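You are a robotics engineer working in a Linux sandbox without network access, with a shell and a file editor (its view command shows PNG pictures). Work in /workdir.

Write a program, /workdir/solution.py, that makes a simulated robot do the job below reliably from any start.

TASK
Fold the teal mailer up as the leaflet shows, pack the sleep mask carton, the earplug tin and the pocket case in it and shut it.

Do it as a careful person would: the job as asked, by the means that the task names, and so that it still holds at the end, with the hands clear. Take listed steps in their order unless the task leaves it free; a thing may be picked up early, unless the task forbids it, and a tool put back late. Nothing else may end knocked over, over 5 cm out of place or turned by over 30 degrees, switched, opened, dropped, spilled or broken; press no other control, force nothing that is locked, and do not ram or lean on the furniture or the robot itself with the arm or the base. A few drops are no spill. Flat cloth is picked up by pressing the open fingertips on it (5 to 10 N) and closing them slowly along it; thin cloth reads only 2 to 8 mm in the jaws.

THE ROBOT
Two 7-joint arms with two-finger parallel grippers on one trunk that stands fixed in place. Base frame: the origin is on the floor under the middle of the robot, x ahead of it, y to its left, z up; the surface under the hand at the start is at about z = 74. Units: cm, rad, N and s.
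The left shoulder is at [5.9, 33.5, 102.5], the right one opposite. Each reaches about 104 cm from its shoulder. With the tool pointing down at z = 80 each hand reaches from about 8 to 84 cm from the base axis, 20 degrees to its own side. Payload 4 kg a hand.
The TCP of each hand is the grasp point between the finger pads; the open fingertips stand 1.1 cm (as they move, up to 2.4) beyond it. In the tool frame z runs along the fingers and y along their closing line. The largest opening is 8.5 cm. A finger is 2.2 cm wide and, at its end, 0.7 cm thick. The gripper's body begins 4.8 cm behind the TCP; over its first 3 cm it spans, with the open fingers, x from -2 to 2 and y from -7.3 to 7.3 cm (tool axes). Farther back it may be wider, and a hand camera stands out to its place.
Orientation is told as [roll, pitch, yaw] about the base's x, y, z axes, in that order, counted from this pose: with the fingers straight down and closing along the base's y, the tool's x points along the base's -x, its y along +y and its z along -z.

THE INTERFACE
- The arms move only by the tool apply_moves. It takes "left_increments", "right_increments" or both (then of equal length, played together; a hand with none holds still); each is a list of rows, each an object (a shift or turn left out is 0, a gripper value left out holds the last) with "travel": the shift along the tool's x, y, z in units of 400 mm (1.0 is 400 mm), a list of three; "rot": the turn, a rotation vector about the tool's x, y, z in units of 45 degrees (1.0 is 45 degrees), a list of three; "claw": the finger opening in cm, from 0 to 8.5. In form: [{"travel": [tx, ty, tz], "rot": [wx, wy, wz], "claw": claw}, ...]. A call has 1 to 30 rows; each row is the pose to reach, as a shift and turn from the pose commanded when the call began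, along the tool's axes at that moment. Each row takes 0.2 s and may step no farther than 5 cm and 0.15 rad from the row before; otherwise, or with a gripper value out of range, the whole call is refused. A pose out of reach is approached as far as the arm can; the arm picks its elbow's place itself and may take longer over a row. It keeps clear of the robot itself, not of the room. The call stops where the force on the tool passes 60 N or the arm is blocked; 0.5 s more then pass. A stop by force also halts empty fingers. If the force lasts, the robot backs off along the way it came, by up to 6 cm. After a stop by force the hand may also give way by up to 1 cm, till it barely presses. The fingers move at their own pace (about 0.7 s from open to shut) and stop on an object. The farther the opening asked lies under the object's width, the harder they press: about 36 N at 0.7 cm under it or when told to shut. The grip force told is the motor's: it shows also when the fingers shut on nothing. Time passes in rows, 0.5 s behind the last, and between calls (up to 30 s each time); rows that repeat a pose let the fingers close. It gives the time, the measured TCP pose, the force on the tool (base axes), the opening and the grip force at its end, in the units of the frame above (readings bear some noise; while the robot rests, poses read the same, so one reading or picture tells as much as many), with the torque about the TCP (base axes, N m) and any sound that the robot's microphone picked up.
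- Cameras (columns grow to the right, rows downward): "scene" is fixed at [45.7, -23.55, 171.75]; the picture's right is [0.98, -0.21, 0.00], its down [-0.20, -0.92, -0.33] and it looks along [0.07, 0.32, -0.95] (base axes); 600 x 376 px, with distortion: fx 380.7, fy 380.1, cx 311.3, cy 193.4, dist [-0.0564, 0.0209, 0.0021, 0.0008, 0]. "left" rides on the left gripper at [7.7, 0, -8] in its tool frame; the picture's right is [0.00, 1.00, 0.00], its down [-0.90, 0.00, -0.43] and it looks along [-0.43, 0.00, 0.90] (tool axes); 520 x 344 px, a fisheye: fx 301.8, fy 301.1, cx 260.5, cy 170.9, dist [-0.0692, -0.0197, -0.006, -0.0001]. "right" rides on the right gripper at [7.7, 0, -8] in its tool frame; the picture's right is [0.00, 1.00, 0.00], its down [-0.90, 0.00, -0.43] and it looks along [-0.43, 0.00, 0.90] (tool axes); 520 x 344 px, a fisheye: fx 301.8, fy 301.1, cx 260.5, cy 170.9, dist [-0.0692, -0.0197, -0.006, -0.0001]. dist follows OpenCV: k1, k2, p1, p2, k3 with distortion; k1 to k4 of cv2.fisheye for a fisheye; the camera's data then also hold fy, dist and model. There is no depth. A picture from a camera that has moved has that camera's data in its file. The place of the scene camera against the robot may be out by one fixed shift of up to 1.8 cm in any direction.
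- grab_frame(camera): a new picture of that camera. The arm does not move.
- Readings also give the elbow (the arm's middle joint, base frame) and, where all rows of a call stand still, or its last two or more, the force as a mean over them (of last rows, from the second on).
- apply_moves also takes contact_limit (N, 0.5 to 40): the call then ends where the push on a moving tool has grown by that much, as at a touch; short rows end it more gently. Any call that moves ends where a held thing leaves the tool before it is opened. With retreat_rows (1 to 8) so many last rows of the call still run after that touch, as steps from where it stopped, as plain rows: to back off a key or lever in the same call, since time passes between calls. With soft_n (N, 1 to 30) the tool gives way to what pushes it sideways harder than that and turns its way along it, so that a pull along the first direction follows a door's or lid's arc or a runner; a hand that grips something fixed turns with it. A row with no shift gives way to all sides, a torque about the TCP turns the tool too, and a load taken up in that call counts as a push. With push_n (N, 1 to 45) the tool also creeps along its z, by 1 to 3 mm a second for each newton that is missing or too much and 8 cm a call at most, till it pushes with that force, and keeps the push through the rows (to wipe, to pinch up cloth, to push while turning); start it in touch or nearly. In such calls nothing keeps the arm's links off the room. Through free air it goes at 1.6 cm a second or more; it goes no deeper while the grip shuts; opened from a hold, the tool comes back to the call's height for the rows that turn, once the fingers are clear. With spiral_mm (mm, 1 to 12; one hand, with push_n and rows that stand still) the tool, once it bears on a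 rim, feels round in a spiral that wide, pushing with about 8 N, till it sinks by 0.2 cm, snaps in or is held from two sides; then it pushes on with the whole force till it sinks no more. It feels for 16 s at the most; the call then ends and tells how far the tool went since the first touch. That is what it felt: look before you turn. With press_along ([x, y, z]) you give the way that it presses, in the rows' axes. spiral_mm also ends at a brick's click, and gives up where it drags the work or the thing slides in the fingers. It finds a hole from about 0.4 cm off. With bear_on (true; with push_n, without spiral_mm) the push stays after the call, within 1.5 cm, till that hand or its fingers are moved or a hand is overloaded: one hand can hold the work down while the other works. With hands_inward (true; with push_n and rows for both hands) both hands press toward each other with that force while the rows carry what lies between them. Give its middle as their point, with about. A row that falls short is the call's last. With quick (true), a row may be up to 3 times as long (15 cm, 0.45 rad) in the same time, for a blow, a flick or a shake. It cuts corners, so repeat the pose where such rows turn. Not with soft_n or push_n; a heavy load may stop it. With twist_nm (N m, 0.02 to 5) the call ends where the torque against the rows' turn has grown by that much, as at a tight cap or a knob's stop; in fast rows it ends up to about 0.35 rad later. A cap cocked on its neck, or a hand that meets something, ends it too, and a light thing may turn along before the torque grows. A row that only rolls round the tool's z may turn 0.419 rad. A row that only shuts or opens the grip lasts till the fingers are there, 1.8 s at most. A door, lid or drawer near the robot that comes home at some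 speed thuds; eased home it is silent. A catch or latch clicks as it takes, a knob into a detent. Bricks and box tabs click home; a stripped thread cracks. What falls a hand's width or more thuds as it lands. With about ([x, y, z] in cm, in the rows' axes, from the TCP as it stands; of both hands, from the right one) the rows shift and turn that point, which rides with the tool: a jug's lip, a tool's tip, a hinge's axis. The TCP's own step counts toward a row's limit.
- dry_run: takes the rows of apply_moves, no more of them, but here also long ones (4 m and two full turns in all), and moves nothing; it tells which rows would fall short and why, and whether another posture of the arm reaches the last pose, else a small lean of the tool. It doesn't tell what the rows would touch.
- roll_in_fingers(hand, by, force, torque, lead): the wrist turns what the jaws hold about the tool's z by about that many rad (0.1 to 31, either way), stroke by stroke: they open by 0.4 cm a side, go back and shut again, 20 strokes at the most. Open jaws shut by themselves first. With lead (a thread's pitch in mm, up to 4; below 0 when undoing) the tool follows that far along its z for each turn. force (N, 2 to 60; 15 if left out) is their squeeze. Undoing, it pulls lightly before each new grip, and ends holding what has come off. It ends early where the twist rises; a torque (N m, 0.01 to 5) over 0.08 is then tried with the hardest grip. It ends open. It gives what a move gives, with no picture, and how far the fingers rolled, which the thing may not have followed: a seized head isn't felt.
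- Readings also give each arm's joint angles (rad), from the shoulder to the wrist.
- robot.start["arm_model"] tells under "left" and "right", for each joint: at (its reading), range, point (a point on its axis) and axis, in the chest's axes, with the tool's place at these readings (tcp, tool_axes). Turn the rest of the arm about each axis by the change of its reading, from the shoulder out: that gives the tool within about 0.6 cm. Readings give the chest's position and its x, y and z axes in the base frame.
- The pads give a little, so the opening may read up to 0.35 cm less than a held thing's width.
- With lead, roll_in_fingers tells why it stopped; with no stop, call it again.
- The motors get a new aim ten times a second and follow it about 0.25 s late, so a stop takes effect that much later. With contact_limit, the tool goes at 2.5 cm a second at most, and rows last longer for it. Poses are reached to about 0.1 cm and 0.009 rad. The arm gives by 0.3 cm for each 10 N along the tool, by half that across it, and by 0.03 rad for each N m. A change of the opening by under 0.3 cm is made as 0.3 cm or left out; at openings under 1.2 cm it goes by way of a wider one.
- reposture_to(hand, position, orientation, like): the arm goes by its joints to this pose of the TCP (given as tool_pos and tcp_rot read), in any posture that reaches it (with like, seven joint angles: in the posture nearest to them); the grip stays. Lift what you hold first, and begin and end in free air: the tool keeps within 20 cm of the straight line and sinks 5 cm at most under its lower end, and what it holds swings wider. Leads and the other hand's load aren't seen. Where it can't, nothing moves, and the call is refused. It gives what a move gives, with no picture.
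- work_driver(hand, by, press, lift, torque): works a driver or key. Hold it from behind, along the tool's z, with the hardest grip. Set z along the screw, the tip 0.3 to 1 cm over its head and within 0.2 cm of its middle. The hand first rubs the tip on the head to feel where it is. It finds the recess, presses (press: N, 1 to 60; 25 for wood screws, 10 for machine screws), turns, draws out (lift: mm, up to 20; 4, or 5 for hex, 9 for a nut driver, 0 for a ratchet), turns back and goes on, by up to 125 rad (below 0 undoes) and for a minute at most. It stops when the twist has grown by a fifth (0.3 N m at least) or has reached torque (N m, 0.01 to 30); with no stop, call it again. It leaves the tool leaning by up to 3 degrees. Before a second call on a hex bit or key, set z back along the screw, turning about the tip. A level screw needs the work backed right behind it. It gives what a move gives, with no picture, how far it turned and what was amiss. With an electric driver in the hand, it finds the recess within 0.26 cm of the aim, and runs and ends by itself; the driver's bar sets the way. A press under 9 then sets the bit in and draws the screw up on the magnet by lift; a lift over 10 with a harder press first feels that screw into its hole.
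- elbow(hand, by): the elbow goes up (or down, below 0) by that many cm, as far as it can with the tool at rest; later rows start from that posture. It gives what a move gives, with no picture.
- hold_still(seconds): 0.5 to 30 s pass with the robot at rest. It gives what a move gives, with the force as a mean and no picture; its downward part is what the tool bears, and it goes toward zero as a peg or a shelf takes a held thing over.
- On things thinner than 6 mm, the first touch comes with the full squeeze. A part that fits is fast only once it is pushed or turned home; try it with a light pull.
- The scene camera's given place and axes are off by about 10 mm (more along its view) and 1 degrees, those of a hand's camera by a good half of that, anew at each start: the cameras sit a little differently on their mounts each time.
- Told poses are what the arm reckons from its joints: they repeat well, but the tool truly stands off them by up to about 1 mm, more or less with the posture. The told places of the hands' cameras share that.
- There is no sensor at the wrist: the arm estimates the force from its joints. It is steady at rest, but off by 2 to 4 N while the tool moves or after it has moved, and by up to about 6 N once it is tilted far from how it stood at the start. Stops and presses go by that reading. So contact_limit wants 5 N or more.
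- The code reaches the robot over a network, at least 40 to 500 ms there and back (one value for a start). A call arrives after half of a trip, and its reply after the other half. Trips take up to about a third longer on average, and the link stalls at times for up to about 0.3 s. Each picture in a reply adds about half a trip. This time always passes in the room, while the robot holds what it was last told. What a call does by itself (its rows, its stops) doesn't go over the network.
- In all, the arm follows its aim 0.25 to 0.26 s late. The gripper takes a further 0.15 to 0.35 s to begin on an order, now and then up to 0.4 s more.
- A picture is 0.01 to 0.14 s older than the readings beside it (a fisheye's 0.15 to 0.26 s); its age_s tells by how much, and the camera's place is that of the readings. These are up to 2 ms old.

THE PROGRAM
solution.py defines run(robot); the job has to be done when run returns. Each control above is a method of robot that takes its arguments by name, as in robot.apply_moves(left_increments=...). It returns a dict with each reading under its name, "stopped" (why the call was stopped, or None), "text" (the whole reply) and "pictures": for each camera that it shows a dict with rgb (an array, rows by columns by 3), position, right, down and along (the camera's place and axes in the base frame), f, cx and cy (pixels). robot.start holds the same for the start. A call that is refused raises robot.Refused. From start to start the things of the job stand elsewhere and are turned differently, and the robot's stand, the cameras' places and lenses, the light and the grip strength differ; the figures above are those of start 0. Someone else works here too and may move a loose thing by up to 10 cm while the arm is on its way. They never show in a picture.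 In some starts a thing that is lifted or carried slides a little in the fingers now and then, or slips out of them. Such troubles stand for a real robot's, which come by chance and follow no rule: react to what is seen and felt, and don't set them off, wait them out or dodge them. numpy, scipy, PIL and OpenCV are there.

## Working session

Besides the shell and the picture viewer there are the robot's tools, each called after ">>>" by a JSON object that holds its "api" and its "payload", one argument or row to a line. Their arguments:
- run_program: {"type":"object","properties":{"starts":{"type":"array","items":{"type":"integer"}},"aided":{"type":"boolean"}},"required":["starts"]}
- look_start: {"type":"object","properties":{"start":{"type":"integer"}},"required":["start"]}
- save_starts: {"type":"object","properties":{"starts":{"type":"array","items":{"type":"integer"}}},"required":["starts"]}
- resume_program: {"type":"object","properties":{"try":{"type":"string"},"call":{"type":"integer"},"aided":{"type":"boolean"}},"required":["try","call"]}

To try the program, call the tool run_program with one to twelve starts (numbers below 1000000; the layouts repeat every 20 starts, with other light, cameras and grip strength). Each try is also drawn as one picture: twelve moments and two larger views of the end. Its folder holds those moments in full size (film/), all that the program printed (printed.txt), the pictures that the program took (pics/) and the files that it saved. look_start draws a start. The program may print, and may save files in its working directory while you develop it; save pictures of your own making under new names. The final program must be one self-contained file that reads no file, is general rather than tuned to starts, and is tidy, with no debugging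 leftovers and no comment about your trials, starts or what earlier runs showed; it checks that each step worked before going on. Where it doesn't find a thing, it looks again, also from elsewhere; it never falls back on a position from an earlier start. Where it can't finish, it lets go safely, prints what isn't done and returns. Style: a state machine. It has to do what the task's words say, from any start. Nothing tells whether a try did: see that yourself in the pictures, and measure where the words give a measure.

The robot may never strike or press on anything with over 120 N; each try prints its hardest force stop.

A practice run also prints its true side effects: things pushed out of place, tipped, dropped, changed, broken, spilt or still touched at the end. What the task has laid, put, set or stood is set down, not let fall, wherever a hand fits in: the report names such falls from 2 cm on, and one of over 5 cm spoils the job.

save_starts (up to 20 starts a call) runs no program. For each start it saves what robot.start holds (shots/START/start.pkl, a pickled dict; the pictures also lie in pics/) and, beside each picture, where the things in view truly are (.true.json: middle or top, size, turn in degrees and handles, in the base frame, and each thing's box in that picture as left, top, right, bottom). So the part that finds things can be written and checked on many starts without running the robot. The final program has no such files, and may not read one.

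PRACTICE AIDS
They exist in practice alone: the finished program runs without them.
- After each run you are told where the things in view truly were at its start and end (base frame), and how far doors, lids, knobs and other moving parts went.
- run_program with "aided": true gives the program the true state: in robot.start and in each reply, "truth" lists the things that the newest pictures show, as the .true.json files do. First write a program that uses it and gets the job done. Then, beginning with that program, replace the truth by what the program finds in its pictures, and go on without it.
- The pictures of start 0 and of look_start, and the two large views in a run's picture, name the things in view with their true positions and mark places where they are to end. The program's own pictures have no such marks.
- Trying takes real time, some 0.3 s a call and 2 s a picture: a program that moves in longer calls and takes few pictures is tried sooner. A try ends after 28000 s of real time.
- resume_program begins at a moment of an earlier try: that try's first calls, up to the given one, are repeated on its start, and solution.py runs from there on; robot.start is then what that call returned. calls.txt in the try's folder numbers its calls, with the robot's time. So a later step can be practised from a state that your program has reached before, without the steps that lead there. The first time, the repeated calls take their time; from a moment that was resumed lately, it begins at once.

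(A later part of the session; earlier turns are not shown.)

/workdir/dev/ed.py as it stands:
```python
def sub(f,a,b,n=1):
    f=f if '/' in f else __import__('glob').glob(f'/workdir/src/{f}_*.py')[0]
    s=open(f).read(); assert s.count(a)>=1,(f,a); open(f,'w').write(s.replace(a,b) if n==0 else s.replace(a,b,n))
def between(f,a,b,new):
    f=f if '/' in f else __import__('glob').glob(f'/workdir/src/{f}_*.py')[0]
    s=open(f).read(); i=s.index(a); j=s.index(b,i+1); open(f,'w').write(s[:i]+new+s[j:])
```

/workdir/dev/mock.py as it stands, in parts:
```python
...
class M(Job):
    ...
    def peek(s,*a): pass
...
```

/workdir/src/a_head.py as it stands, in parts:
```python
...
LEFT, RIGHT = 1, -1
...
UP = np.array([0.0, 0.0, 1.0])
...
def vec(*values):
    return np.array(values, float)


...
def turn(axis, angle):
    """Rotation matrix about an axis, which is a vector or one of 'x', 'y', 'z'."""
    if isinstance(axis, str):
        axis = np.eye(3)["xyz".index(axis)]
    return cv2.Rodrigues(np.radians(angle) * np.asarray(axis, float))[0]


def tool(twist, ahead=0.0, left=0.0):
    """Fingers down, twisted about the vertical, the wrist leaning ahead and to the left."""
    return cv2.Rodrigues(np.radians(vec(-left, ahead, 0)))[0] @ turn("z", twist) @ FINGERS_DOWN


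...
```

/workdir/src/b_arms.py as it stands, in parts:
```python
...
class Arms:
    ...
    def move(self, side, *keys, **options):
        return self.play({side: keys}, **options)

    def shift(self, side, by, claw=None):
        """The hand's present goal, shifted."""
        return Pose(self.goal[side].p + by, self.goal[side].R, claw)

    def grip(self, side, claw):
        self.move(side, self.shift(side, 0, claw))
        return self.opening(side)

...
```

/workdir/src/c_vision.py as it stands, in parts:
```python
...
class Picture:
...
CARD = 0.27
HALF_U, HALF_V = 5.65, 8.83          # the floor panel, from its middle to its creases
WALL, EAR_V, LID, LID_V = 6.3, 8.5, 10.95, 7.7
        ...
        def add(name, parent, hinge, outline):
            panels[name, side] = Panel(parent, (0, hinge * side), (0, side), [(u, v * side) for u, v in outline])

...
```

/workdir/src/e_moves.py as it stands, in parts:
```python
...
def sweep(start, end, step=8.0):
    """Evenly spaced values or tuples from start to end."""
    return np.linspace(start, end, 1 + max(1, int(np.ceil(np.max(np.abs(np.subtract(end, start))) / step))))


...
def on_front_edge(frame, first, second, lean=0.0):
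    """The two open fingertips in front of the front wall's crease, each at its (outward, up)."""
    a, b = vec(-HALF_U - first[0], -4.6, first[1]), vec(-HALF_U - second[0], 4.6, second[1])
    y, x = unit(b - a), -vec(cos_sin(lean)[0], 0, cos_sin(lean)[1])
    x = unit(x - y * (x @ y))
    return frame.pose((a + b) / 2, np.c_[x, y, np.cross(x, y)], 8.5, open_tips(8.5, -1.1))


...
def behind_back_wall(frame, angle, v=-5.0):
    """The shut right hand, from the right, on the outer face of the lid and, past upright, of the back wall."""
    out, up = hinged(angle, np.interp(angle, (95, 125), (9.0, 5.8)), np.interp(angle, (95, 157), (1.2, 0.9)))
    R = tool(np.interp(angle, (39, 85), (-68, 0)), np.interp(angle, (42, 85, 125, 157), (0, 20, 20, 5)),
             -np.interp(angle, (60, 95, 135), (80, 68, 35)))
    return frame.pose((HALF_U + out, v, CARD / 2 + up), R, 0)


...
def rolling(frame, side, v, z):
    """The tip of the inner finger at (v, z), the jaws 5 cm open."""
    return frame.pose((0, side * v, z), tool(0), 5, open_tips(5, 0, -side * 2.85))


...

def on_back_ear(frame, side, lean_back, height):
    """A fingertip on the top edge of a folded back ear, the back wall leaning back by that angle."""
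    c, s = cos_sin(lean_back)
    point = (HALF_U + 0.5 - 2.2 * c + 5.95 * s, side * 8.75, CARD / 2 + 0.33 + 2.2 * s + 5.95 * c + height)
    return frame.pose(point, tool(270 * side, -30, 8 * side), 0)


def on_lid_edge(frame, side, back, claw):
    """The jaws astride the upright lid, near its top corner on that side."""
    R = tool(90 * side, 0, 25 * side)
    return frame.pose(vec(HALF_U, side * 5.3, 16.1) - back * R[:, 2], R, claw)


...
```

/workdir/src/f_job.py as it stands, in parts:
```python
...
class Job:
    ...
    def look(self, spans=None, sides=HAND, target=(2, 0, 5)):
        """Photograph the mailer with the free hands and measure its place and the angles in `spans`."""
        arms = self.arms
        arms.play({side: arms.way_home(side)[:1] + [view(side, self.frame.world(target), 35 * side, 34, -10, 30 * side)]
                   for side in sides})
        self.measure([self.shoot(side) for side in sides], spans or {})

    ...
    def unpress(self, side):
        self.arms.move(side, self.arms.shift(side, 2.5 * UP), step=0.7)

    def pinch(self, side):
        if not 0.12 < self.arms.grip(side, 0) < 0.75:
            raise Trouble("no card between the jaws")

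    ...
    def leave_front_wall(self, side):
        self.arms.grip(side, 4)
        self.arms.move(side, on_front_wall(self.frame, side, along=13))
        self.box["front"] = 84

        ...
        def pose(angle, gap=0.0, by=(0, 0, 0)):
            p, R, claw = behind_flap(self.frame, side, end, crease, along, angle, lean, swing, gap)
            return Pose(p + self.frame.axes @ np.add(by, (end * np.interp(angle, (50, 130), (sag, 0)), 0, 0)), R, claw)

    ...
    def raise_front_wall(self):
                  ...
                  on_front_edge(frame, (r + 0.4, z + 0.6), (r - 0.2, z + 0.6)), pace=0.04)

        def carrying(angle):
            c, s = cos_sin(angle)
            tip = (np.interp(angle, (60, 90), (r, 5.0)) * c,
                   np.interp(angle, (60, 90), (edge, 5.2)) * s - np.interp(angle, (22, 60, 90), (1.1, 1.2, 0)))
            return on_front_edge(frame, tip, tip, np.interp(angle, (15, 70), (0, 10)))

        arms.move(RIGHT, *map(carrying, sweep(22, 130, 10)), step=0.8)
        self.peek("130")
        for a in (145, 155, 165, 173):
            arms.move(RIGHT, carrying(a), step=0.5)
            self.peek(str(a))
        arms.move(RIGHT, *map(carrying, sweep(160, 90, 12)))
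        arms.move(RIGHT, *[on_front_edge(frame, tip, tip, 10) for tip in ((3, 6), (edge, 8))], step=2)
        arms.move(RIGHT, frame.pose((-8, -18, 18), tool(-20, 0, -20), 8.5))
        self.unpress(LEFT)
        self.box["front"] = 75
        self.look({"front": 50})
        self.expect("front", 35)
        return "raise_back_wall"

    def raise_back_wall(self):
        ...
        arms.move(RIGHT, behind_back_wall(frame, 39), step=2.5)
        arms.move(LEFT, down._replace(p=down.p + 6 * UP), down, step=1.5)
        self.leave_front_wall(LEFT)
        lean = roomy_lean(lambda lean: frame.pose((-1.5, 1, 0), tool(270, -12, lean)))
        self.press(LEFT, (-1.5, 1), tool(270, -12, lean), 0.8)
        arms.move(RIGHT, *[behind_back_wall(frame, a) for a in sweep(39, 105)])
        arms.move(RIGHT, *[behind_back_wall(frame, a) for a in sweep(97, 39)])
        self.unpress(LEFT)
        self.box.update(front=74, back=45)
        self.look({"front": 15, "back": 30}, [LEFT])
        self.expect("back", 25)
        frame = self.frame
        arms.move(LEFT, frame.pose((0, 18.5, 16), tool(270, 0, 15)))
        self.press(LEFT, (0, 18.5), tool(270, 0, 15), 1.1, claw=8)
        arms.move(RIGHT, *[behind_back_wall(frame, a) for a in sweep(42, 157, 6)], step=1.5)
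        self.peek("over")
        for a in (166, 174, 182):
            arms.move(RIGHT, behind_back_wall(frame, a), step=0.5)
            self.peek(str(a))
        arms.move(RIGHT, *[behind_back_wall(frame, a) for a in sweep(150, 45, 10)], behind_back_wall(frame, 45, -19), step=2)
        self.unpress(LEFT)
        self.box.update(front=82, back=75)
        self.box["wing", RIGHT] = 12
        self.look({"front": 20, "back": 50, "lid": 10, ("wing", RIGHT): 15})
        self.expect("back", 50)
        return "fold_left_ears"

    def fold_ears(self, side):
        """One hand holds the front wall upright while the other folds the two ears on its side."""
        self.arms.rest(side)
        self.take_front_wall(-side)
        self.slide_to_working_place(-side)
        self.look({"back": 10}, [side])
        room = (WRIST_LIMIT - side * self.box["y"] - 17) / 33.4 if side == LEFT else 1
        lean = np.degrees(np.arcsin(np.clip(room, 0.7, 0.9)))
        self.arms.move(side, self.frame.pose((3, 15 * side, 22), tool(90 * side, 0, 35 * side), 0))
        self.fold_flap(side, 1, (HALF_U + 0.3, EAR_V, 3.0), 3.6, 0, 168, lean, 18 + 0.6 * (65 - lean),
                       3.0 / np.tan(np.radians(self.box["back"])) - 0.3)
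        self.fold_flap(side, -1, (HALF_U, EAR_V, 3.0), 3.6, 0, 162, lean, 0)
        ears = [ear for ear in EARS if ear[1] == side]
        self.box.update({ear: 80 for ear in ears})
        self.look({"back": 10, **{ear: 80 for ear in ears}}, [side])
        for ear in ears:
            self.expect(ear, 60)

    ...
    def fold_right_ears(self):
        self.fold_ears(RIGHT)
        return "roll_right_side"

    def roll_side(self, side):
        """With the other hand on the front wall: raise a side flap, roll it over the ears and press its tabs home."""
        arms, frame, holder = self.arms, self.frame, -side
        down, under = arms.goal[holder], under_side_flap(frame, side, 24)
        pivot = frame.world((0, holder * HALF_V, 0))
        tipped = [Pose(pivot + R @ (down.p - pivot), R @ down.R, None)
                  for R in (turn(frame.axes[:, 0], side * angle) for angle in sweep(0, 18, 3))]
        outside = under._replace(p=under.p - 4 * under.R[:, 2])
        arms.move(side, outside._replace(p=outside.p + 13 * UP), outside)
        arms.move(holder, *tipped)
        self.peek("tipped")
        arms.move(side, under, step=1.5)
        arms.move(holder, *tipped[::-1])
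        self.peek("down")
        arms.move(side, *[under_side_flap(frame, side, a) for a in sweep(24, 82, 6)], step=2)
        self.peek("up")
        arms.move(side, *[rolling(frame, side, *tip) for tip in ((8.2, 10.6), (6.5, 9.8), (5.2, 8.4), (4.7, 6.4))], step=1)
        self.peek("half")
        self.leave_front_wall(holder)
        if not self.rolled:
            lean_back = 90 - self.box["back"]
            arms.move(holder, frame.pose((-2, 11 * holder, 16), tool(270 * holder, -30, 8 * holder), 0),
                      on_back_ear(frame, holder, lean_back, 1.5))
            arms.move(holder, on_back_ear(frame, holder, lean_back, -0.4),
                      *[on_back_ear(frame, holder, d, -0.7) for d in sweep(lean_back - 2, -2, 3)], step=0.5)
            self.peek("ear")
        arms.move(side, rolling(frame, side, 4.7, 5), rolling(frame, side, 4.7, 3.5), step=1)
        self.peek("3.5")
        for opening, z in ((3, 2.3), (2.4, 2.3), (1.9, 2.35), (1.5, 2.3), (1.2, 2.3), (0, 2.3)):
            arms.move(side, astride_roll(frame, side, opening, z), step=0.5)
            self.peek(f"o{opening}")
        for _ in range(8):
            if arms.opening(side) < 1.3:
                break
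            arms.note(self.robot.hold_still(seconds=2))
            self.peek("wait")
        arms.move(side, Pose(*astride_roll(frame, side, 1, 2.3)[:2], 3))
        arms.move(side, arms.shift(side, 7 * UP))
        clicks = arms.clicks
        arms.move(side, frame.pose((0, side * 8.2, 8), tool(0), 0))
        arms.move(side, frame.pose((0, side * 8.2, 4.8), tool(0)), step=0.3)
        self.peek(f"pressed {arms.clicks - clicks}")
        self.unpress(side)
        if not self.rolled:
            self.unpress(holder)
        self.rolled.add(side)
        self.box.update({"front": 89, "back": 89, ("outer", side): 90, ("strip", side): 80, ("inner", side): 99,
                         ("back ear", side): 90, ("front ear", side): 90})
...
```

```bash
cd /workdir; cat > /tmp/e.py <<'EOF'
exec(open('/workdir/dev/ed.py').read())
between('f','        arms.move(RIGHT, *map(carrying, sweep(22, 130','        arms.move(RIGHT, *[on_front_edge(frame, tip, tip, 10)','''        arms.move(RIGHT, *map(carrying, sweep(22, 146, 10)), step=0.8)
        self.peek("over")
        arms.move(RIGHT, *map(carrying, sweep(134, 90, 15)))
''')
between('f','        arms.move(RIGHT, *[behind_back_wall(frame, a) for a in sweep(42, 157, 6)]','        self.unpress(LEFT)\n        self.box.update(front=82','''        arms.move(RIGHT, *[behind_back_wall(frame, a) for a in sweep(42, 180, 6)], step=1.5)
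        self.peek("over")
        arms.move(RIGHT, *[behind_back_wall(frame, a) for a in sweep(170, 60, 10)], behind_back_wall(frame, 60, -19), step=2)
''')
sub('f','''self.box.update(front=82, back=75)
        self.box["wing", RIGHT] = 12
        self.look({"front": 20, "back": 50, "lid": 10, ("wing", RIGHT): 15})''','''self.box.update({"front": 70, "back": 82, ("back ear", LEFT): -20, ("back ear", RIGHT): -20})
        self.look({"front": 20, "back": 50, "lid": 10, ("back ear", LEFT): 20, ("back ear", RIGHT): 20})''')
sub('f','''3.6, 0, 168, lean, 18 + 0.6 * (65 - lean),
                       3.0 / np.tan''','''3.6, self.box["back ear", side], 168, lean, 18 + 0.6 * (65 - lean),
                       3.0 / np.tan''')
sub('f','(HALF_U, EAR_V, 3.0), 3.6, 0, 162','(HALF_U, EAR_V, 3.0), 3.6, self.box["front ear", side], 162')
sub('f','''        self.fold_ears(RIGHT)
''','''        self.fold_ears(RIGHT)
        frame = self.frame
        self.arms.move(RIGHT, behind_back_wall(frame, 60, -19), *[behind_back_wall(frame, a) for a in sweep(60, 100)])
        self.peek("nudge")
        self.arms.move(RIGHT, *[behind_back_wall(frame, a) for a in sweep(92, 66)], behind_back_wall(frame, 66, -19))
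        self.peek("nudged")
''')
between('f','        self.leave_front_wall(holder)\n        if not self.rolled','        arms.move(side, rolling(frame, side, 4.7, 5)','')
sub('f','''        if not self.rolled:
            self.unpress(holder)
''','''        self.leave_front_wall(holder)
''')
sub('f','''        self.peek("tipped")
''','')
sub('f','''        self.peek("down")
''','')
sub('f','''        self.peek("up")
''','')
sub('f','''        arms.move(side, arms.shift(side, 7 * UP))
''','''        arms.move(side, arms.shift(side, 7 * UP))
        self.peek("off")
''')
EOF
python3 /tmp/e.py; dev/mk "PEEK=['raise','fold_r','roll']; STOP='pack'; CAMS=('left','right')"; python3 dev/mock.py 2>&1| grep -E 'roll_|fold_r'
```

```text
square_up 1 0; raise_front_wall 8 15; raise_back_wall 21 51; fold_left_ears 47 133; fold_right_ears 61 174; roll_right_side 75 225; roll_left_side 97 266; pack 123 314; fold_wings 123 314; shut_lid 141 356; 163 422.39999999999975
  fold_right_ears    reach L 35-45 R 35-61 wristY 55 hands 20 Rw-Ls 53
  roll_right_side    reach L 35-45 R 40-69 wristY 55 hands 15 Rw-Ls 42
  roll_left_side     reach L 41-51 R 37-53 wristY 64 hands 16 Rw-Ls 45
square_up 1 0; raise_front_wall 20 40; raise_back_wall 33 76; fold_left_ears 59 156; fold_right_ears 73 197; roll_right_side 87 246; roll_left_side 109 287; pack 135 335; fold_wings 135 335; shut_lid 153 378; 175 443.99999999999955
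  fold_right_ears    reach L 36-43 R 33-59 wristY 42 hands 20 Rw-Ls 63
  roll_right_side    reach L 36-45 R 41-64 wristY 42 hands 15 Rw-Ls 50
  roll_left_side     reach L 43-52 R 39-49 wristY 64 hands 16 Rw-Ls 55
```

>>> {"api": "resume_program", "payload": {
  "try": "056_start6",
  "call": 42,
  "aided": true
}}

```text
start 6: the program ran to its end; ended at 392 s after 152 calls; force stops 0; side effects: none; picture: runs/063_start6/film.png
truly, at the start (base frame, cm): teal mailer middle [41.0, 30.4, 74.1], turned -86.0 degrees; sleep mask carton middle [46.2, -4.3, 75.3], turned -78.0 degrees; teal mailer inside top [41.4, 30.4, 74.3], turned -86.0 degrees; earplug tin middle [38.8, -5.6, 75.3], turned -90.0 degrees; pocket case middle [32.0, -7.1, 75.3], turned -74.0 degrees; teal mailer left lid wing middle [57.8, 41.5, 74.1], turned to 0.0 degrees (shut 90.0, open 0.0); teal mailer lid middle [58.4, 31.5, 74.1], turned to -0.0 degrees (shut 90.0, open 0.0); order tray middle [39.3, -5.5, 74.5], turned -80.0 degrees; teal mailer left back ear middle [48.9, 41.9, 74.1], turned to 0.0 degrees (shut 90.0, open 0.0); teal mailer back wall middle [49.8, 30.9, 74.1], turned to -0.0 degrees (shut 90.0, open 0.0); teal mailer tuck flap middle [66.6, 32.0, 74.1], turned to -0.0 degrees (shut 90.0, open 0.0); teal mailer left outer wall middle [40.2, 42.3, 74.1], turned to -0.0 degrees (shut 90.0, open 0.0); teal mailer right inner wall middle [42.2, 11.5, 74.1], turned to 0.0 degrees (shut 90.0, open 0.0); teal mailer right lid wing middle [59.0, 21.5, 74.1], turned to 0.0 degrees (shut 90.0, open 0.0); teal mailer left wall top middle [40.0, 45.8, 74.1], turned to 0.0 degrees (shut 90.0, open 0.0); leaflet middle [82.3, 28.4, 87.3], turned -105.0 degrees
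truly, at the end (base frame, cm): teal mailer middle [45.0, 26.6, 74.1], turned -90.0 degrees; sleep mask carton middle [46.2, -4.3, 75.3], turned -78.0 degrees; teal mailer inside top [45.4, 26.6, 74.3], turned -90.0 degrees; earplug tin middle [38.8, -5.6, 75.3], turned -90.0 degrees; pocket case middle [32.0, -7.1, 75.3], turned -74.0 degrees; teal mailer right lid wing middle [53.1, 16.6, 85.7], turned to 1.3 degrees (shut 90.0, open 0.0); teal mailer left lid wing middle [53.1, 36.6, 85.7], turned to 0.2 degrees (shut 90.0, open 0.0); teal mailer tuck flap middle [54.8, 26.6, 93.8], turned to 0.1 degrees (shut 90.0, open 0.0); teal mailer right inner wall middle [45.0, 15.6, 80.9], turned to 72.1 degrees (shut 90.0, open 0.0); teal mailer lid middle [53.1, 26.6, 85.7], turned to 0.3 degrees (shut 90.0, open 0.0); teal mailer right front ear middle [40.9, 17.8, 77.7], turned to 85.0 degrees (shut 90.0, open 0.0); teal mailer left front ear middle [40.8, 35.4, 77.7], turned to 81.3 degrees (shut 90.0, open 0.0); teal mailer right back ear middle [48.9, 17.5, 77.6], turned to 76.5 degrees (shut 90.0, open 0.0); teal mailer left back ear middle [48.8, 35.6, 77.6], turned to 77.9 degrees (shut 90.0, open 0.0); teal mailer right outer wall middle [45.0, 15.5, 76.4], turned to 44.1 degrees (shut 90.0, open 0.0); teal mailer left wall top middle [44.9, 42.0, 74.8], turned to 0.2 degrees (shut 90.0, open 0.0)
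truly, parts that move: teal mailer left lid wing turns from 90 (shut) to 0 (open) degrees: 0 at the start, 0 to 0.2 on the way, 0.2 at the end; teal mailer lid turns from 90 (shut) to 0 (open) degrees: -0 at the start, -0 to 8.2 on the way, 0.3 at the end; teal mailer left back ear turns from 90 (shut) to 0 (open) degrees: 0 at the start, -28.6 to 153.8 on the way, 77.9 at the end; teal mailer back wall turns from 90 (shut) to 0 (open) degrees: -0 at the start, -0 to 151 on the way, 77.7 at the end; teal mailer tuck flap turns from 90 (shut) to 0 (open) degrees: -0 at the start, -0 to 0.2 on the way, 0.1 at the end; teal mailer left outer wall turns from 90 (shut) to 0 (open) degrees: -0 at the start, -0 to 17.8 on the way, 5.2 at the end; teal mailer right inner wall turns from 90 (shut) to 0 (open) degrees: 0 at the start, 0 to 122.1 on the way, 72.1 at the end; teal mailer right lid wing turns from 90 (shut) to 0 (open) degrees: 0 at the start, 0 to 8.3 on the way, 1.3 at the end
```

```bash
cd /workdir; dev/lg
```

```text
runs/063_start6
resume /workdir/runs/062_start6/ckpt0042.pkl 0.0
42 == raise_front_wall t=89
  46 look [37.8 25.5  0.2] err [0.  0.  0.2] sup 0.76 
  53 over |l[3.3 2.1 0.8] F[ 6. -1. 30.] o0.00 |r[-3.   0.   1.7] F[-7. -5.  7.] o8.57 [37.9, 25.5, 74.1] 0 t 0 fr141 lfe-13 rfe-13
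  60 look [37.4 25.5  0.6] err [-0.  -0.   0.6] sup 0.96 fr 74/73
61 == raise_back_wall t=129
  78 look [37.1 26.  -2.3] err [-0.   0.  -0.3] sup 0.81 rbe 0/11 ba 49/47
  86 over |l[ 0.1 18.3 -0.8] F[ 1. -2. 26.] o8.48 |r[ 1.  -4.9  3.4] F[  9. -12.  36.] o0.00 [36.7, 26.1, 74.1] -4 t 0 rbe-29 ba151 lbe-29
   ! 88 ['stopped in row 4 (left hand): the held thing left the tool; the commanded pose is now the measured one']
  93 look [36.5 26.1 -4.1] err [ 0.  -0.  -0.1] sup 0.92 li 0/1 rbe -15/-14 lbe -15/-14
94 == fold_left_ears t=218
  100 look [44.9 26.5  0.4] err [-0.1 -0.1  0.4] sup 0.82 ba 74/75
  107 look [44.9 26.5  0.3] err [-0.1 -0.1  0.3] sup 0.81 lfe 80/82 ba 67/67 lbe 83/78
  112 look [45.1 26.5  0.4] err [ 0.1 -0.   0.4] sup 0.89 
113 == fold_right_ears t=264
  120 look [45.  26.6 -0. ] err [-0.1 -0.  -0. ] sup 0.75 ba 68/69
  127 look [45.  26.6 -0.1] err [-0.1 -0.  -0.1] sup 0.75 rfe 84/85 ba 67/68 rbe 80/76
  130 nudge |l[-5.9  3.2  3.2] F[1. 2. 2.] o0.32 |r[ 5.6 -5.2  9. ] F[ 8. -3.  0.] o0.00 [44.8, 26.5, 74.2] -1 t 0 li8 ba92
  133 nudged |l[-5.7  3.2  3.2] F[2. 0. 2.] o0.27 |r[ 10.4 -19.1   7.9] F[ 2. -2. -5.] o0.00 [45.1, 26.6, 74.2] 0 t 0 ba77
134 == roll_right_side t=321
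  142 half |l[-5.7  3.2  3.2] F[3. 4. 4.] o0.27 |r[-0.1 -7.6  6.2] F[ 1. -3.  4.] o5.03 [45.1, 26.6, 74.1] 0 t 0 rs62 ri33 ro90 rfe90 rbe99 lo5 ba73
  145 3.5 |l[-5.7  3.1  3.2] F[ 3. -0.  1.] o0.27 |r[-0.1 -7.4  3.6] F[2. 0. 7.] o5.32 [45.1, 26.5, 74.1] 0 t 0 ri92 rs44 ro88 rbe89
  148 o3 |l[-5.7  3.1  3.2] F[ 3. -1.  1.] o0.32 |r[-0.1 -7.2  3.5] F[-4. -5. 18.] o4.35 [45.1, 26.5, 74.1] 0 t 0 ri106 rs38
  151 o2.4 |l[-5.7  3.1  3.2] F[ 3. -1.  1.] o0.32 |r[-0.1 -7.3  3.5] F[-3. -1. 17.] o4.20 [45.1, 26.5, 74.1] 0 t 0 ri109 rs37
  154 o1.9 |l[-5.7  3.1  3.2] F[4. 0. 4.] o0.32 |r[-0.1 -7.4  3.5] F[-1.  4. 14.] o4.00 [45.1, 26.5, 74.1] 0 t 0 
  157 o1.5 |l[-5.7  3.1  3.2] F[ 3. -1.  1.] o0.27 |r[-0.1 -7.5  3.8] F[-2.  2. 17.] o3.64 [45.1, 26.5, 74.1] 0 t 0 rs38 ri111
  160 o1.2 |l[-5.7  3.1  3.2] F[ 4. -1.  2.] o0.27 |r[-0.1 -7.9  3.8] F[-3. -2. 20.] o2.48 [45.1, 26.5, 74.1] 0 t 0 ba75
  163 o0 |l[-5.7  3.1  3.2] F[ 4. -1.  1.] o0.27 |r[-0.1 -7.9  3.8] F[-0.  2. 18.] o2.40 [45.1, 26.5, 74.1] 0 t 0 ri113
  166 wait |l[-5.7  3.1  3.2] F[ 3. -0.  4.] o0.27 |r[-0.1 -8.   3.7] F[-1.  3. 16.] o2.19 [45.1, 26.5, 74.1] 0 t 0 rs42
  169 wait |l[-5.7  3.1  3.2] F[ 3. -0.  4.] o0.27 |r[-0.1 -8.1  3.5] F[-2.  0. 15.] o1.96 [45.1, 26.5, 74.1] 0 t 0 rs46 ri115 ba77
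  172 wait |l[-5.7  3.1  3.2] F[3. 0. 4.] o0.27 |r[-0.1 -8.2  3.4] F[-2. -1. 14.] o1.68 [45.1, 26.5, 74.1] 0 t 0 rs51
  175 wait |l[-5.7  3.2  3.2] F[3. 2. 4.] o0.27 |r[-0.  -8.5  3.2] F[-4. -6. 12.] o0.92 [45.1, 26.5, 74.1] 0 t 0 rs57 ri122 ro90 ba80
  179 off |l[-5.7  3.2  3.2] F[4. 0. 4.] o0.27 |r[-0.1 -8.6  9.3] F[ 1. -3. -1.] o2.99 [45.1, 26.5, 74.2] 0 t 0 ri72 rs31 rbe77 rfe86 ro51 li0
   ! 181 ['stopped in row 10 (right hand): the held thing left the tool; the commanded pose is now the measured one']
  184 pressed 0 |l[-5.7  3.2  3.2] F[6. 1. 5.] o0.27 |r[-0.  -7.3  6.9] F[-4.  0. 24.] o0.00 [45.2, 26.6, 74.1] 0 t 0 ri85 rs34 rbe102
  191 look [45.8 26.3  1.7] err [ 0.8 -0.3  1.7] sup 0.42 ri 137/72 rs 80/31 li -12/0 rbe 90/76 ro 44/44
  TROUBLE 191 ('outer', -1) stands at 44 degrees  
194 end 390.4
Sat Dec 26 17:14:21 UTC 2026
```

```bash
cd /workdir; cat > /tmp/e.py <<'EOF'
exec(open('/workdir/dev/ed.py').read())
sub('f','sweep(22, 146, 10)','sweep(22, 162, 10)')
sub('f','sweep(134, 90, 15)','sweep(150, 90, 15)')
sub('f','''self.box["front"] = 75
        self.look({"front": 50})''','''self.box.update({"front": 85, ("front ear", LEFT): -25, ("front ear", RIGHT): -25})
        self.look({"front": 50, ("front ear", LEFT): 25, ("front ear", RIGHT): 25})''')
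sub('f','self.box.update(front=74, back=45)','self.box.update(front=76, back=45)')
between('f','        frame = self.frame\n        self.arms.move(RIGHT, behind_back_wall(frame, 60, -19), *','        return "roll_right_side"','')
between('e','def on_back_ear','def on_lid_edge','''def on_back_ear(frame, side, back, above=0.0, claw=None):
    """The jaws astride a folded back ear, the back wall standing at that angle."""
    swing = turn("y", 90 - back)
    R = swing @ tool(0, -20, 10 * side)
    return frame.pose(vec(HALF_U, side * 8.65, CARD / 2) + swing @ vec(-2.9, 0, 3.0) - above * R[:, 2], R, claw)


''')
sub('f','''        self.peek("half")
''','''        self.peek("half")
        if not self.rolled:
            self.leave_front_wall(holder)
            arms.move(holder, *[on_back_ear(frame, holder, self.box["back"], above, 4) for above in (11, 5, 0)])
            self.pinch(holder)
            self.peek("pinched")
            arms.move(holder, *[on_back_ear(frame, holder, a) for a in sweep(self.box["back"], 94, 4)])
            self.peek("upright")
''')
sub('f','''        self.leave_front_wall(holder)
        self.rolled.add(side)''','''        arms.grip(holder, 4)
        arms.move(holder, arms.shift(holder, -10 * arms.goal[holder].R[:, 2]))
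        self.rolled.add(side)''')
EOF
python3 /tmp/e.py; dev/mk "PEEK=['raise','roll']; STOP='pack'; CAMS=('left','right')"; python3 dev/mock.py 2>&1| grep -E 'roll_|fold_r'
```

```text
square_up 1 0; raise_front_wall 8 15; raise_back_wall 21 52; fold_left_ears 47 133; fold_right_ears 61 175; roll_right_side 73 218; roll_left_side 100 268; pack 126 317; fold_wings 126 317; shut_lid 144 359; 166 425.2999999999998
  fold_right_ears    reach L 35-45 R 34-54 wristY 55 hands 20 Rw-Ls 53
  roll_right_side    reach L 29-45 R 40-69 wristY 55 hands 15 Rw-Ls 42
  roll_left_side     reach L 41-51 R 37-53 wristY 64 hands 16 Rw-Ls 45
square_up 1 0; raise_front_wall 20 40; raise_back_wall 33 77; fold_left_ears 59 157; fold_right_ears 73 198; roll_right_side 85 240; roll_left_side 112 290; pack 138 338; fold_wings 138 338; shut_lid 156 381; 178 446.8999999999996
  fold_right_ears    reach L 36-43 R 32-52 wristY 42 hands 20 Rw-Ls 63
  roll_right_side    reach L 30-43 R 41-64 wristY 42 hands 15 Rw-Ls 50
  roll_left_side     reach L 43-52 R 39-46 wristY 64 hands 16 Rw-Ls 55
```

>>> {"api": "resume_program", "payload": {
  "try": "056_start6",
  "call": 42,
  "aided": true
}}

```text
start 6: the program ran to its end; ended at 408 s after 167 calls; force stops 0; side effects: none; picture: runs/064_start6/film.png
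truly, at the start (base frame, cm): teal mailer middle [41.0, 30.4, 74.1], turned -86.0 degrees; sleep mask carton middle [46.2, -4.3, 75.3], turned -78.0 degrees; teal mailer inside top [41.4, 30.4, 74.3], turned -86.0 degrees; earplug tin middle [38.8, -5.6, 75.3], turned -90.0 degrees; pocket case middle [32.0, -7.1, 75.3], turned -74.0 degrees; teal mailer left lid wing middle [57.8, 41.5, 74.1], turned to 0.0 degrees (shut 90.0, open 0.0); teal mailer lid middle [58.4, 31.5, 74.1], turned to -0.0 degrees (shut 90.0, open 0.0); order tray middle [39.3, -5.5, 74.5], turned -80.0 degrees; teal mailer left back ear middle [48.9, 41.9, 74.1], turned to 0.0 degrees (shut 90.0, open 0.0); teal mailer back wall middle [49.8, 30.9, 74.1], turned to -0.0 degrees (shut 90.0, open 0.0); teal mailer tuck flap middle [66.6, 32.0, 74.1], turned to -0.0 degrees (shut 90.0, open 0.0); teal mailer left outer wall middle [40.2, 42.3, 74.1], turned to -0.0 degrees (shut 90.0, open 0.0); teal mailer right inner wall middle [42.2, 11.5, 74.1], turned to 0.0 degrees (shut 90.0, open 0.0); teal mailer right lid wing middle [59.0, 21.5, 74.1], turned to 0.0 degrees (shut 90.0, open 0.0); teal mailer left wall top middle [40.0, 45.8, 74.1], turned to 0.0 degrees (shut 90.0, open 0.0); leaflet middle [82.3, 28.4, 87.3], turned -105.0 degrees
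truly, at the end (base frame, cm): teal mailer middle [45.5, 27.0, 74.1], turned -88.0 degrees; sleep mask carton middle [46.2, -4.3, 75.3], turned -78.0 degrees; teal mailer inside top [45.9, 27.0, 74.3], turned -88.0 degrees; earplug tin middle [38.8, -5.6, 75.3], turned -90.0 degrees; pocket case middle [32.0, -7.1, 75.3], turned -74.0 degrees; teal mailer left lid wing middle [52.8, 37.4, 85.8], turned to 0.1 degrees (shut 90.0, open 0.0); teal mailer tuck flap middle [54.7, 27.4, 93.9], turned to 0.1 degrees (shut 90.0, open 0.0); teal mailer right lid wing middle [53.7, 17.3, 85.8], turned to -1.5 degrees (shut 90.0, open 0.0); teal mailer right inner wall middle [45.9, 17.4, 80.6], turned to 70.2 degrees (shut 90.0, open 0.0); teal mailer right wall top middle [46.0, 14.3, 79.5], turned to 43.2 degrees (shut 90.0, open 0.0); teal mailer lid middle [53.2, 27.3, 85.8], turned to -0.6 degrees (shut 90.0, open 0.0); teal mailer right front ear middle [42.1, 18.1, 77.6], turned to 84.7 degrees (shut 90.0, open 0.0); teal mailer left front ear middle [41.3, 35.7, 77.5], turned to 80.2 degrees (shut 90.0, open 0.0); teal mailer left back ear middle [48.8, 36.1, 77.5], turned to 78.6 degrees (shut 90.0, open 0.0); teal mailer right outer wall middle [45.9, 16.2, 76.6], turned to 51.9 degrees (shut 90.0, open 0.0); teal mailer right back ear middle [49.6, 18.2, 77.5], turned to 79.1 degrees (shut 90.0, open 0.0)
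truly, parts that move: teal mailer left lid wing turns from 90 (shut) to 0 (open) degrees: 0 at the start, 0 to 0.1 on the way, 0.1 at the end; teal mailer lid turns from 90 (shut) to 0 (open) degrees: -0 at the start, -0.6 to 1.6 on the way, -0.6 at the end; teal mailer left back ear turns from 90 (shut) to 0 (open) degrees: 0 at the start, -29.3 to 153.9 on the way, 78.6 at the end; teal mailer back wall turns from 90 (shut) to 0 (open) degrees: -0 at the start, -0 to 151.1 on the way, 91.3 at the end; teal mailer tuck flap turns from 90 (shut) to 0 (open) degrees: -0 at the start, -0 to 0.1 on the way, 0.1 at the end; teal mailer left outer wall turns from 90 (shut) to 0 (open) degrees: -0 at the start, -1 to 16.5 on the way, 3.7 at the end; teal mailer right inner wall turns from 90 (shut) to 0 (open) degrees: 0 at the start, 0 to 123.9 on the way, 70.2 at the end; teal mailer right lid wing turns from 90 (shut) to 0 (open) degrees: 0 at the start, -3.5 to 9.5 on the way, -1.5 at the end
```

```bash
cd /workdir; dev/lg
```

```text
runs/064_start6
resume /workdir/runs/063_start6/ckpt0042.pkl 0.0
42 == raise_front_wall t=89
  46 look [37.8 25.5  0.2] err [0.  0.  0.2] sup 0.76 
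  53 over |l[3.3 2.1 0.8] F[ 6. -1. 30.] o0.00 |r[-2.4  0.1  1.2] F[-10.  -7.  18.] o8.60 [37.9, 25.5, 74.1] 0 t 0 fr152 lfe-44 rfe-44
  60 look [37.4 25.5  0.5] err [-0.  -0.   0.5] sup 0.72 rfe -34/-28 lfe -29/-28 fr 97/79
61 == raise_back_wall t=131
  78 look [36.4 25.7 -0.5] err [-0.   0.1  0.5] sup 0.77 ba 47/46
  86 over |l[ 0.1 18.3 -0.8] F[ 1. -2. 27.] o8.52 |r[ 1.  -4.9  3.4] F[ 11. -11.  34.] o0.00 [35.8, 25.7, 74.1] -2 t 0 rbe-29 ba151 lbe-29
   ! 88 ['stopped in row 4 (left hand): the held thing left the tool; the commanded pose is now the measured one']
  93 look [35.8 25.7 -2.4] err [ 0.   0.  -0.4] sup 0.90 li 0/1 rbe -16/-15 lbe -15/-15
94 == fold_left_ears t=219
  100 look [45.  26.4 -0.1] err [-0.1 -0.  -0.1] sup 0.80 ba 74/74
  107 look [45.  26.4  0. ] err [-0.1 -0.   0. ] sup 0.80 lfe 79/81 ba 68/68 lbe 83/78
  112 look [45.1 26.3 -0. ] err [ 0.  -0.1 -0. ] sup 0.86 
113 == fold_right_ears t=265
  120 look [45.1 26.5  0.1] err [-0.  -0.   0.1] sup 0.74 ba 68/68
  127 look [45.1 26.4 -0. ] err [-0.  -0.1 -0. ] sup 0.74 rfe 84/85 ba 67/67 rbe 81/77
128 == roll_right_side t=313
  136 half |l[-5.7  3.3  3.1] F[3. 2. 0.] o0.32 |r[-0.  -7.4  6.3] F[-1. -3.  5.] o5.03 [45.1, 26.6, 74.2] 1 t 0 rs58 ri36 ro90 rfe90 rbe100 lo4
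  143 pinched |l[4.1 8.7 4. ] F[-2. -0.  1.] o0.59 |r[ 0.1 -7.4  6.3] F[ 1. -4.  3.] o5.00 [45.3, 26.8, 74.2] 2 t 0 lbe90 ri40
  146 upright |l[2.7 8.7 3.1] F[6. 0. 5.] o0.32 |r[-0.  -7.5  6.2] F[-1. -1.  3.] o5.00 [45.4, 26.2, 75.3] 2 t 8 rs79 lbe86 ri46 rfe94 rbe90 lo8
  149 3.5 |l[2.6 8.7 3.1] F[5. 1. 5.] o0.32 |r[ 0.  -7.5  3.2] F[ 0. -2. -0.] o5.00 [45.3, 26.2, 75.4] 2 t 8 ri70 rfe93 fr82
  152 o3 |l[2.6 8.7 3.1] F[ 4. -0.  6.] o0.36 |r[ 0.1 -7.6  2.4] F[ 2. -4.  3.] o3.13 [45.3, 26.2, 75.2] 2 t 7 ri81
  155 o2.4 |l[2.6 8.7 3.1] F[4. 1. 6.] o0.36 |r[ 0.1 -7.9  2.4] F[-0. -4.  1.] o2.52 [45.3, 26.3, 75.3] 2 t 7 ri87 ba91
  158 o1.9 |l[2.6 8.7 3.1] F[3. 1. 6.] o0.32 |r[-0.1 -8.   2.4] F[ 0. -4.  1.] o2.16 [45.2, 26.3, 75.3] 2 t 8 ri92 rfe89
  161 o1.5 |l[2.6 8.7 3.1] F[3. 1. 5.] o0.32 |r[-0.  -8.2  2.4] F[ 0. -2.  1.] o1.84 [45.2, 26.3, 75.3] 2 t 8 ri99 rs74
  164 o1.2 |l[2.6 8.7 3.1] F[4. 0. 4.] o0.36 |r[-0.  -8.3  2.4] F[ 1. -1.  2.] o1.68 [45.2, 26.3, 75.3] 2 t 7 ri102 rs72
  167 o0 |l[2.6 8.6 3.1] F[ 3. -1.  4.] o0.36 |r[-0.  -8.4  2.3] F[1. 1. 1.] o1.56 [45.2, 26.2, 75.3] 2 t 7 
  170 wait |l[2.6 8.6 3.1] F[ 3. -2.  5.] o0.36 |r[-0.1 -8.5  2.3] F[1. 1. 1.] o1.51 [45.2, 26.2, 75.2] 2 t 7 ri104
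  173 wait |l[2.6 8.6 3.1] F[ 3. -2.  4.] o0.36 |r[-0.1 -8.5  2.3] F[1. 1. 1.] o1.51 [45.2, 26.2, 75.2] 2 t 7 
  176 wait |l[2.6 8.6 3.1] F[ 3. -2.  4.] o0.36 |r[-0.1 -8.5  2.3] F[1. 0. 1.] o1.48 [45.2, 26.1, 75.2] 2 t 7 
  179 wait |l[2.6 8.5 3.1] F[ 3. -2.  4.] o0.36 |r[-0.  -8.5  2.3] F[-0. -0.  0.] o1.48 [45.2, 26.1, 75.2] 2 t 7 
  182 wait |l[2.6 8.5 3.1] F[ 4. -2.  4.] o0.36 |r[-0.  -8.6  2.2] F[-0. -1.  0.] o1.39 [45.2, 26.1, 75.2] 1 t 7 ri107 rs70
  185 wait |l[2.6 8.5 3.1] F[ 4. -3.  4.] o0.36 |r[-0.1 -8.6  2.2] F[-0.  0.  0.] o1.39 [45.2, 26.1, 75.2] 1 t 7 
  188 wait |l[2.6 8.5 3.1] F[ 4. -3.  4.] o0.36 |r[-0.1 -8.6  2.2] F[0. 0. 0.] o1.36 [45.2, 26.1, 75.2] 1 t 7 
  191 wait |l[2.6 8.5 3.1] F[ 4. -3.  5.] o0.36 |r[-0.1 -8.6  2.2] F[0. 1. 0.] o1.36 [45.2, 26.1, 75.2] 1 t 7 
  195 off |l[2.6 8.5 3.1] F[ 3. -1.  5.] o0.32 |r[-0.  -8.4  9.3] F[ 0. -2. -2.] o3.08 [45.5, 25.8, 75.6] 4 t 10 lbe84 rs46 ri64 ro77 lo10 rfe86
  199 pressed 0 |l[2.7 8.7 3.1] F[ 5. -1.  6.] o0.68 |r[-0.1 -8.1  6.5] F[ -6. -14.  28.] o0.68 [45.5, 26.9, 74.1] 3 t 0 rs38 lbe88 ri124 ro90 rfe90 lo4 rw-4
   ! 200 ['stopped in row 4 (right hand): the held thing left the tool; the commanded pose is now the measured one']
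  206 look [45.5 27.1  1.7] err [-0.   0.1 -0.3] sup 0.50 ri 137/70 rs 80/43 li -15/-1 ro 51/52 rbe 90/79
  TROUBLE 206 ('outer', -1) stands at 52 degrees  
209 end 406.0
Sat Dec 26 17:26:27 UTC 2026
```

```bash
cd /workdir; cat > /tmp/e.py <<'EOF'
exec(open('/workdir/dev/ed.py').read())
sub('f','sweep(22, 162, 10)','sweep(22, 170, 10)')
sub('f','''("front ear", LEFT): -25, ("front ear", RIGHT): -25''','''("front ear", LEFT): -35, ("front ear", RIGHT): -35''')
sub('e','tool(0, -20, 10 * side)','tool(0, -20)')
EOF
python3 /tmp/e.py; dev/mk "PEEK=['raise','roll']; STOP='pack'; CAMS=('left','right')"; python3 dev/mock.py 2>&1| grep -E ' roll_'
```

```text
square_up 1 0; raise_front_wall 8 15; raise_back_wall 22 53; fold_left_ears 48 134; fold_right_ears 62 176; roll_right_side 74 220; roll_left_side 101 270; pack 127 318; fold_wings 127 318; shut_lid 145 361; 167 426.79999999999967
  roll_right_side    reach L 28-45 R 40-69 wristY 55 hands 15 Rw-Ls 42
  roll_left_side     reach L 41-51 R 37-53 wristY 64 hands 16 Rw-Ls 45
square_up 1 0; raise_front_wall 20 40; raise_back_wall 34 78; fold_left_ears 60 158; fold_right_ears 74 200; roll_right_side 86 242; roll_left_side 113 291; pack 139 340; fold_wings 139 340; shut_lid 157 382; 179 448.3999999999995
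  roll_right_side    reach L 31-43 R 41-64 wristY 42 hands 15 Rw-Ls 50
  roll_left_side     reach L 43-52 R 39-46 wristY 64 hands 16 Rw-Ls 55
```

>>> {"api": "resume_program", "payload": {
  "try": "056_start6",
  "call": 42,
  "aided": true
}}

```text
start 6: the program ran to its end; ended at 385 s after 144 calls; force stops 0; side effects: none; picture: runs/065_start6/film.png
truly, at the start (base frame, cm): teal mailer middle [41.0, 30.4, 74.1], turned -86.0 degrees; sleep mask carton middle [46.2, -4.3, 75.3], turned -78.0 degrees; teal mailer inside top [41.4, 30.4, 74.3], turned -86.0 degrees; earplug tin middle [38.8, -5.6, 75.3], turned -90.0 degrees; pocket case middle [32.0, -7.1, 75.3], turned -74.0 degrees; teal mailer left lid wing middle [57.8, 41.5, 74.1], turned to 0.0 degrees (shut 90.0, open 0.0); teal mailer lid middle [58.4, 31.5, 74.1], turned to -0.0 degrees (shut 90.0, open 0.0); order tray middle [39.3, -5.5, 74.5], turned -80.0 degrees; teal mailer left back ear middle [48.9, 41.9, 74.1], turned to 0.0 degrees (shut 90.0, open 0.0); teal mailer back wall middle [49.8, 30.9, 74.1], turned to -0.0 degrees (shut 90.0, open 0.0); teal mailer tuck flap middle [66.6, 32.0, 74.1], turned to -0.0 degrees (shut 90.0, open 0.0); teal mailer left outer wall middle [40.2, 42.3, 74.1], turned to -0.0 degrees (shut 90.0, open 0.0); teal mailer right inner wall middle [42.2, 11.5, 74.1], turned to 0.0 degrees (shut 90.0, open 0.0); teal mailer right lid wing middle [59.0, 21.5, 74.1], turned to 0.0 degrees (shut 90.0, open 0.0); teal mailer left wall top middle [40.0, 45.8, 74.1], turned to 0.0 degrees (shut 90.0, open 0.0); leaflet middle [82.3, 28.4, 87.3], turned -105.0 degrees
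truly, at the end (base frame, cm): teal mailer middle [45.1, 26.8, 74.1], turned -89.0 degrees; sleep mask carton middle [46.2, -4.3, 75.3], turned -78.0 degrees; teal mailer inside top [45.5, 26.8, 74.3], turned -89.0 degrees; earplug tin middle [38.8, -5.6, 75.3], turned -90.0 degrees; pocket case middle [32.0, -7.1, 75.3], turned -74.0 degrees; teal mailer left lid wing middle [52.8, 36.9, 85.8], turned to 0.1 degrees (shut 90.0, open 0.0); teal mailer right lid wing middle [53.2, 16.9, 85.8], turned to -1.4 degrees (shut 90.0, open 0.0); teal mailer tuck flap middle [54.5, 26.9, 93.9], turned to 0.0 degrees (shut 90.0, open 0.0); teal mailer right inner wall middle [45.3, 15.8, 80.8], turned to 63.3 degrees (shut 90.0, open 0.0); teal mailer lid middle [52.9, 26.9, 85.7], turned to -1.1 degrees (shut 90.0, open 0.0); teal mailer right wall top middle [45.4, 13.3, 78.8], turned to 40.2 degrees (shut 90.0, open 0.0); teal mailer right front ear middle [41.9, 18.0, 77.4], turned to 84.4 degrees (shut 90.0, open 0.0); teal mailer left front ear middle [41.5, 35.6, 77.4], turned to 80.4 degrees (shut 90.0, open 0.0); teal mailer left back ear middle [48.7, 35.8, 77.5], turned to 78.6 degrees (shut 90.0, open 0.0); teal mailer right back ear middle [49.1, 17.8, 77.5], turned to 76.6 degrees (shut 90.0, open 0.0); teal mailer right outer wall middle [45.3, 15.6, 76.3], turned to 42.9 degrees (shut 90.0, open 0.0)
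truly, parts that move: teal mailer left lid wing turns from 90 (shut) to 0 (open) degrees: 0 at the start, 0 to 0.1 on the way, 0.1 at the end; teal mailer lid turns from 90 (shut) to 0 (open) degrees: -0 at the start, -1.1 to 2 on the way, -1.1 at the end; teal mailer left back ear turns from 90 (shut) to 0 (open) degrees: 0 at the start, -28.4 to 153.7 on the way, 78.6 at the end; teal mailer back wall turns from 90 (shut) to 0 (open) degrees: -0 at the start, -0 to 151.1 on the way, 81.2 at the end; teal mailer tuck flap turns from 90 (shut) to 0 (open) degrees: -0 at the start, -0 to -0 on the way, 0 at the end; teal mailer left outer wall turns from 90 (shut) to 0 (open) degrees: -0 at the start, -0.8 to 17.3 on the way, 4.3 at the end; teal mailer right inner wall turns from 90 (shut) to 0 (open) degrees: 0 at the start, -0.1 to 110.9 on the way, 63.3 at the end; teal mailer right lid wing turns from 90 (shut) to 0 (open) degrees: 0 at the start, -2.9 to 9.9 on the way, -1.4 at the end
```

```bash
cd /workdir; dev/lg
```

```text
runs/065_start6
resume /workdir/runs/064_start6/ckpt0042.pkl 0.0
42 == raise_front_wall t=89
  46 look [37.8 25.5  0.2] err [0.  0.  0.2] sup 0.76 
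  54 over |l[3.3 2.1 0.8] F[ 6. -1. 31.] o0.00 |r[-1.9  0.2  0.3] F[-6. -6. 16.] o8.60 [37.9, 25.5, 74.1] 0 t 0 fr161 lfe-76 rfe-76
  61 look [37.4 25.5  0.6] err [-0.  -0.  -0.4] sup 0.88 rfe -37/-37 lfe -38/-37 fr 93/84
62 == raise_back_wall t=132
  79 look [36.1 25.8 -0.6] err [0.  0.  0.4] sup 0.78 ba 45/44 fr 78/74
  87 over |l[ 0.  18.3 -0.8] F[ 0.  0. 27.] o8.52 |r[ 1.1 -4.9  3.4] F[ 10. -12.  36.] o0.00 [35.7, 25.9, 74.1] -2 t 0 rbe-28 ba151 lbe-28 rfe-28 fr79
   ! 89 ['stopped in row 4 (left hand): the held thing left the tool; the commanded pose is now the measured one']
  94 look [35.6 25.8 -2.2] err [ 0.  -0.1 -0.2] sup 0.87 li 0/1 lfe -37/-28 rfe -37/-28 rbe -15/-14 lbe -15/-14
95 == fold_left_ears t=221
  101 look [44.9 26.3  0.1] err [-0.1 -0.1  0.1] sup 0.79 ba 73/74
  108 look [44.9 26.2  0.4] err [-0.  -0.1  0.4] sup 0.81 lfe 79/81 ba 68/68 lbe 82/78
  113 look [45.  26.3  0.1] err [0.  0.  0.1] sup 0.76 
114 == fold_right_ears t=267
  121 look [45.  26.5 -0.1] err [-0.1  0.  -0.1] sup 0.72 ba 67/68
  128 look [45.  26.6 -0.1] err [-0.  -0.  -0.1] sup 0.75 rfe 83/84 ba 67/68 rbe 81/76
129 == roll_right_side t=316
  137 half |l[-5.7  3.2  3.1] F[2. 2. 5.] o0.27 |r[-0.1 -7.4  6.3] F[ 1. -6.  4.] o5.08 [45.0, 26.6, 74.2] 0 t 0 rs59 ri34 ro90 rfe90 rbe100 lo5
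  144 pinched |l[4.1 8.6 4. ] F[0. 1. 1.] o0.27 |r[-0.1 -7.4  6.2] F[ 0. -4.  2.] o5.03 [45.0, 26.7, 74.1] 0 t 0 lbe90 ri37
  147 upright |l[2.6 8.7 3.1] F[4. 4. 8.] o0.32 |r[-0.1 -7.5  6.2] F[ 1. -3. -0.] o5.00 [45.0, 26.9, 74.1] 1 t 0 rs64 ri34 rbe90 rw-3
  150 3.5 |l[2.6 8.7 3.1] F[4. 3. 7.] o0.32 |r[-0.  -7.6  3.2] F[ 1. -0.  4.] o5.00 [45.0, 26.9, 74.1] 0 t 0 rs71 ri67 rw-1
  153 o3 |l[2.6 8.7 3.1] F[4. 3. 7.] o0.27 |r[-0.  -7.4  2.3] F[ 2. -1.  2.] o3.04 [45.0, 26.8, 74.1] 0 t 0 ri84 ba91
  156 o2.4 |l[2.6 8.6 3.1] F[3. 2. 7.] o0.27 |r[-0.  -7.7  2.3] F[1. 2. 0.] o2.48 [45.0, 26.7, 74.1] 1 t 0 ri90 ro89
  159 o1.9 |l[2.6 8.5 3.1] F[4. 2. 7.] o0.27 |r[-0.  -8.   2.4] F[ 2. -1.  0.] o1.92 [45.0, 26.7, 74.2] 1 t 0 ri96
  162 o1.5 |l[2.5 8.5 3.1] F[4. 2. 7.] o0.27 |r[-0.  -8.2  2.3] F[-1. -3.  1.] o1.48 [45.0, 26.7, 74.1] 1 t 0 ri103
  165 o1.2 |l[2.5 8.5 3.1] F[3. 2. 7.] o0.27 |r[-0.1 -8.3  2.3] F[-0. -2. -2.] o1.28 [45.0, 26.7, 74.2] 1 t 0 ri106
  168 o0 |l[2.5 8.5 3.1] F[3. 1. 7.] o0.27 |r[-0.1 -8.5  2.4] F[ 1. -0. -2.] o0.95 [45.0, 26.6, 74.2] 1 t 0 ri111 rs69
  172 off |l[2.5 8.6 3.1] F[1. 2. 6.] o0.27 |r[-0.1 -8.5  9.3] F[ 2. -4. -1.] o3.04 [45.1, 26.6, 74.2] 1 t 0 lbe88 ri63 rs40 rfe84 ro52
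   ! 174 ['stopped in row 11 (right hand): the held thing left the tool; the commanded pose is now the measured one']
  177 pressed 0 |l[2.7 8.8 3.1] F[6. 5. 5.] o0.32 |r[ 0.  -8.   6.6] F[ -4. -10.  25.] o0.00 [45.2, 27.0, 74.1] 1 t 0 lbe90 ri77 rfe100 rbe96 rs47 ro39
  183 look [45.5 26.7  1.1] err [ 0.4 -0.1  0.1] sup 0.53 ri 137/63 li -13/-1 rs 80/40 rbe 90/77 ro 43/43
  TROUBLE 183 ('outer', -1) stands at 43 degrees  
186 end 382.9
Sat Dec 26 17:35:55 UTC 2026
```

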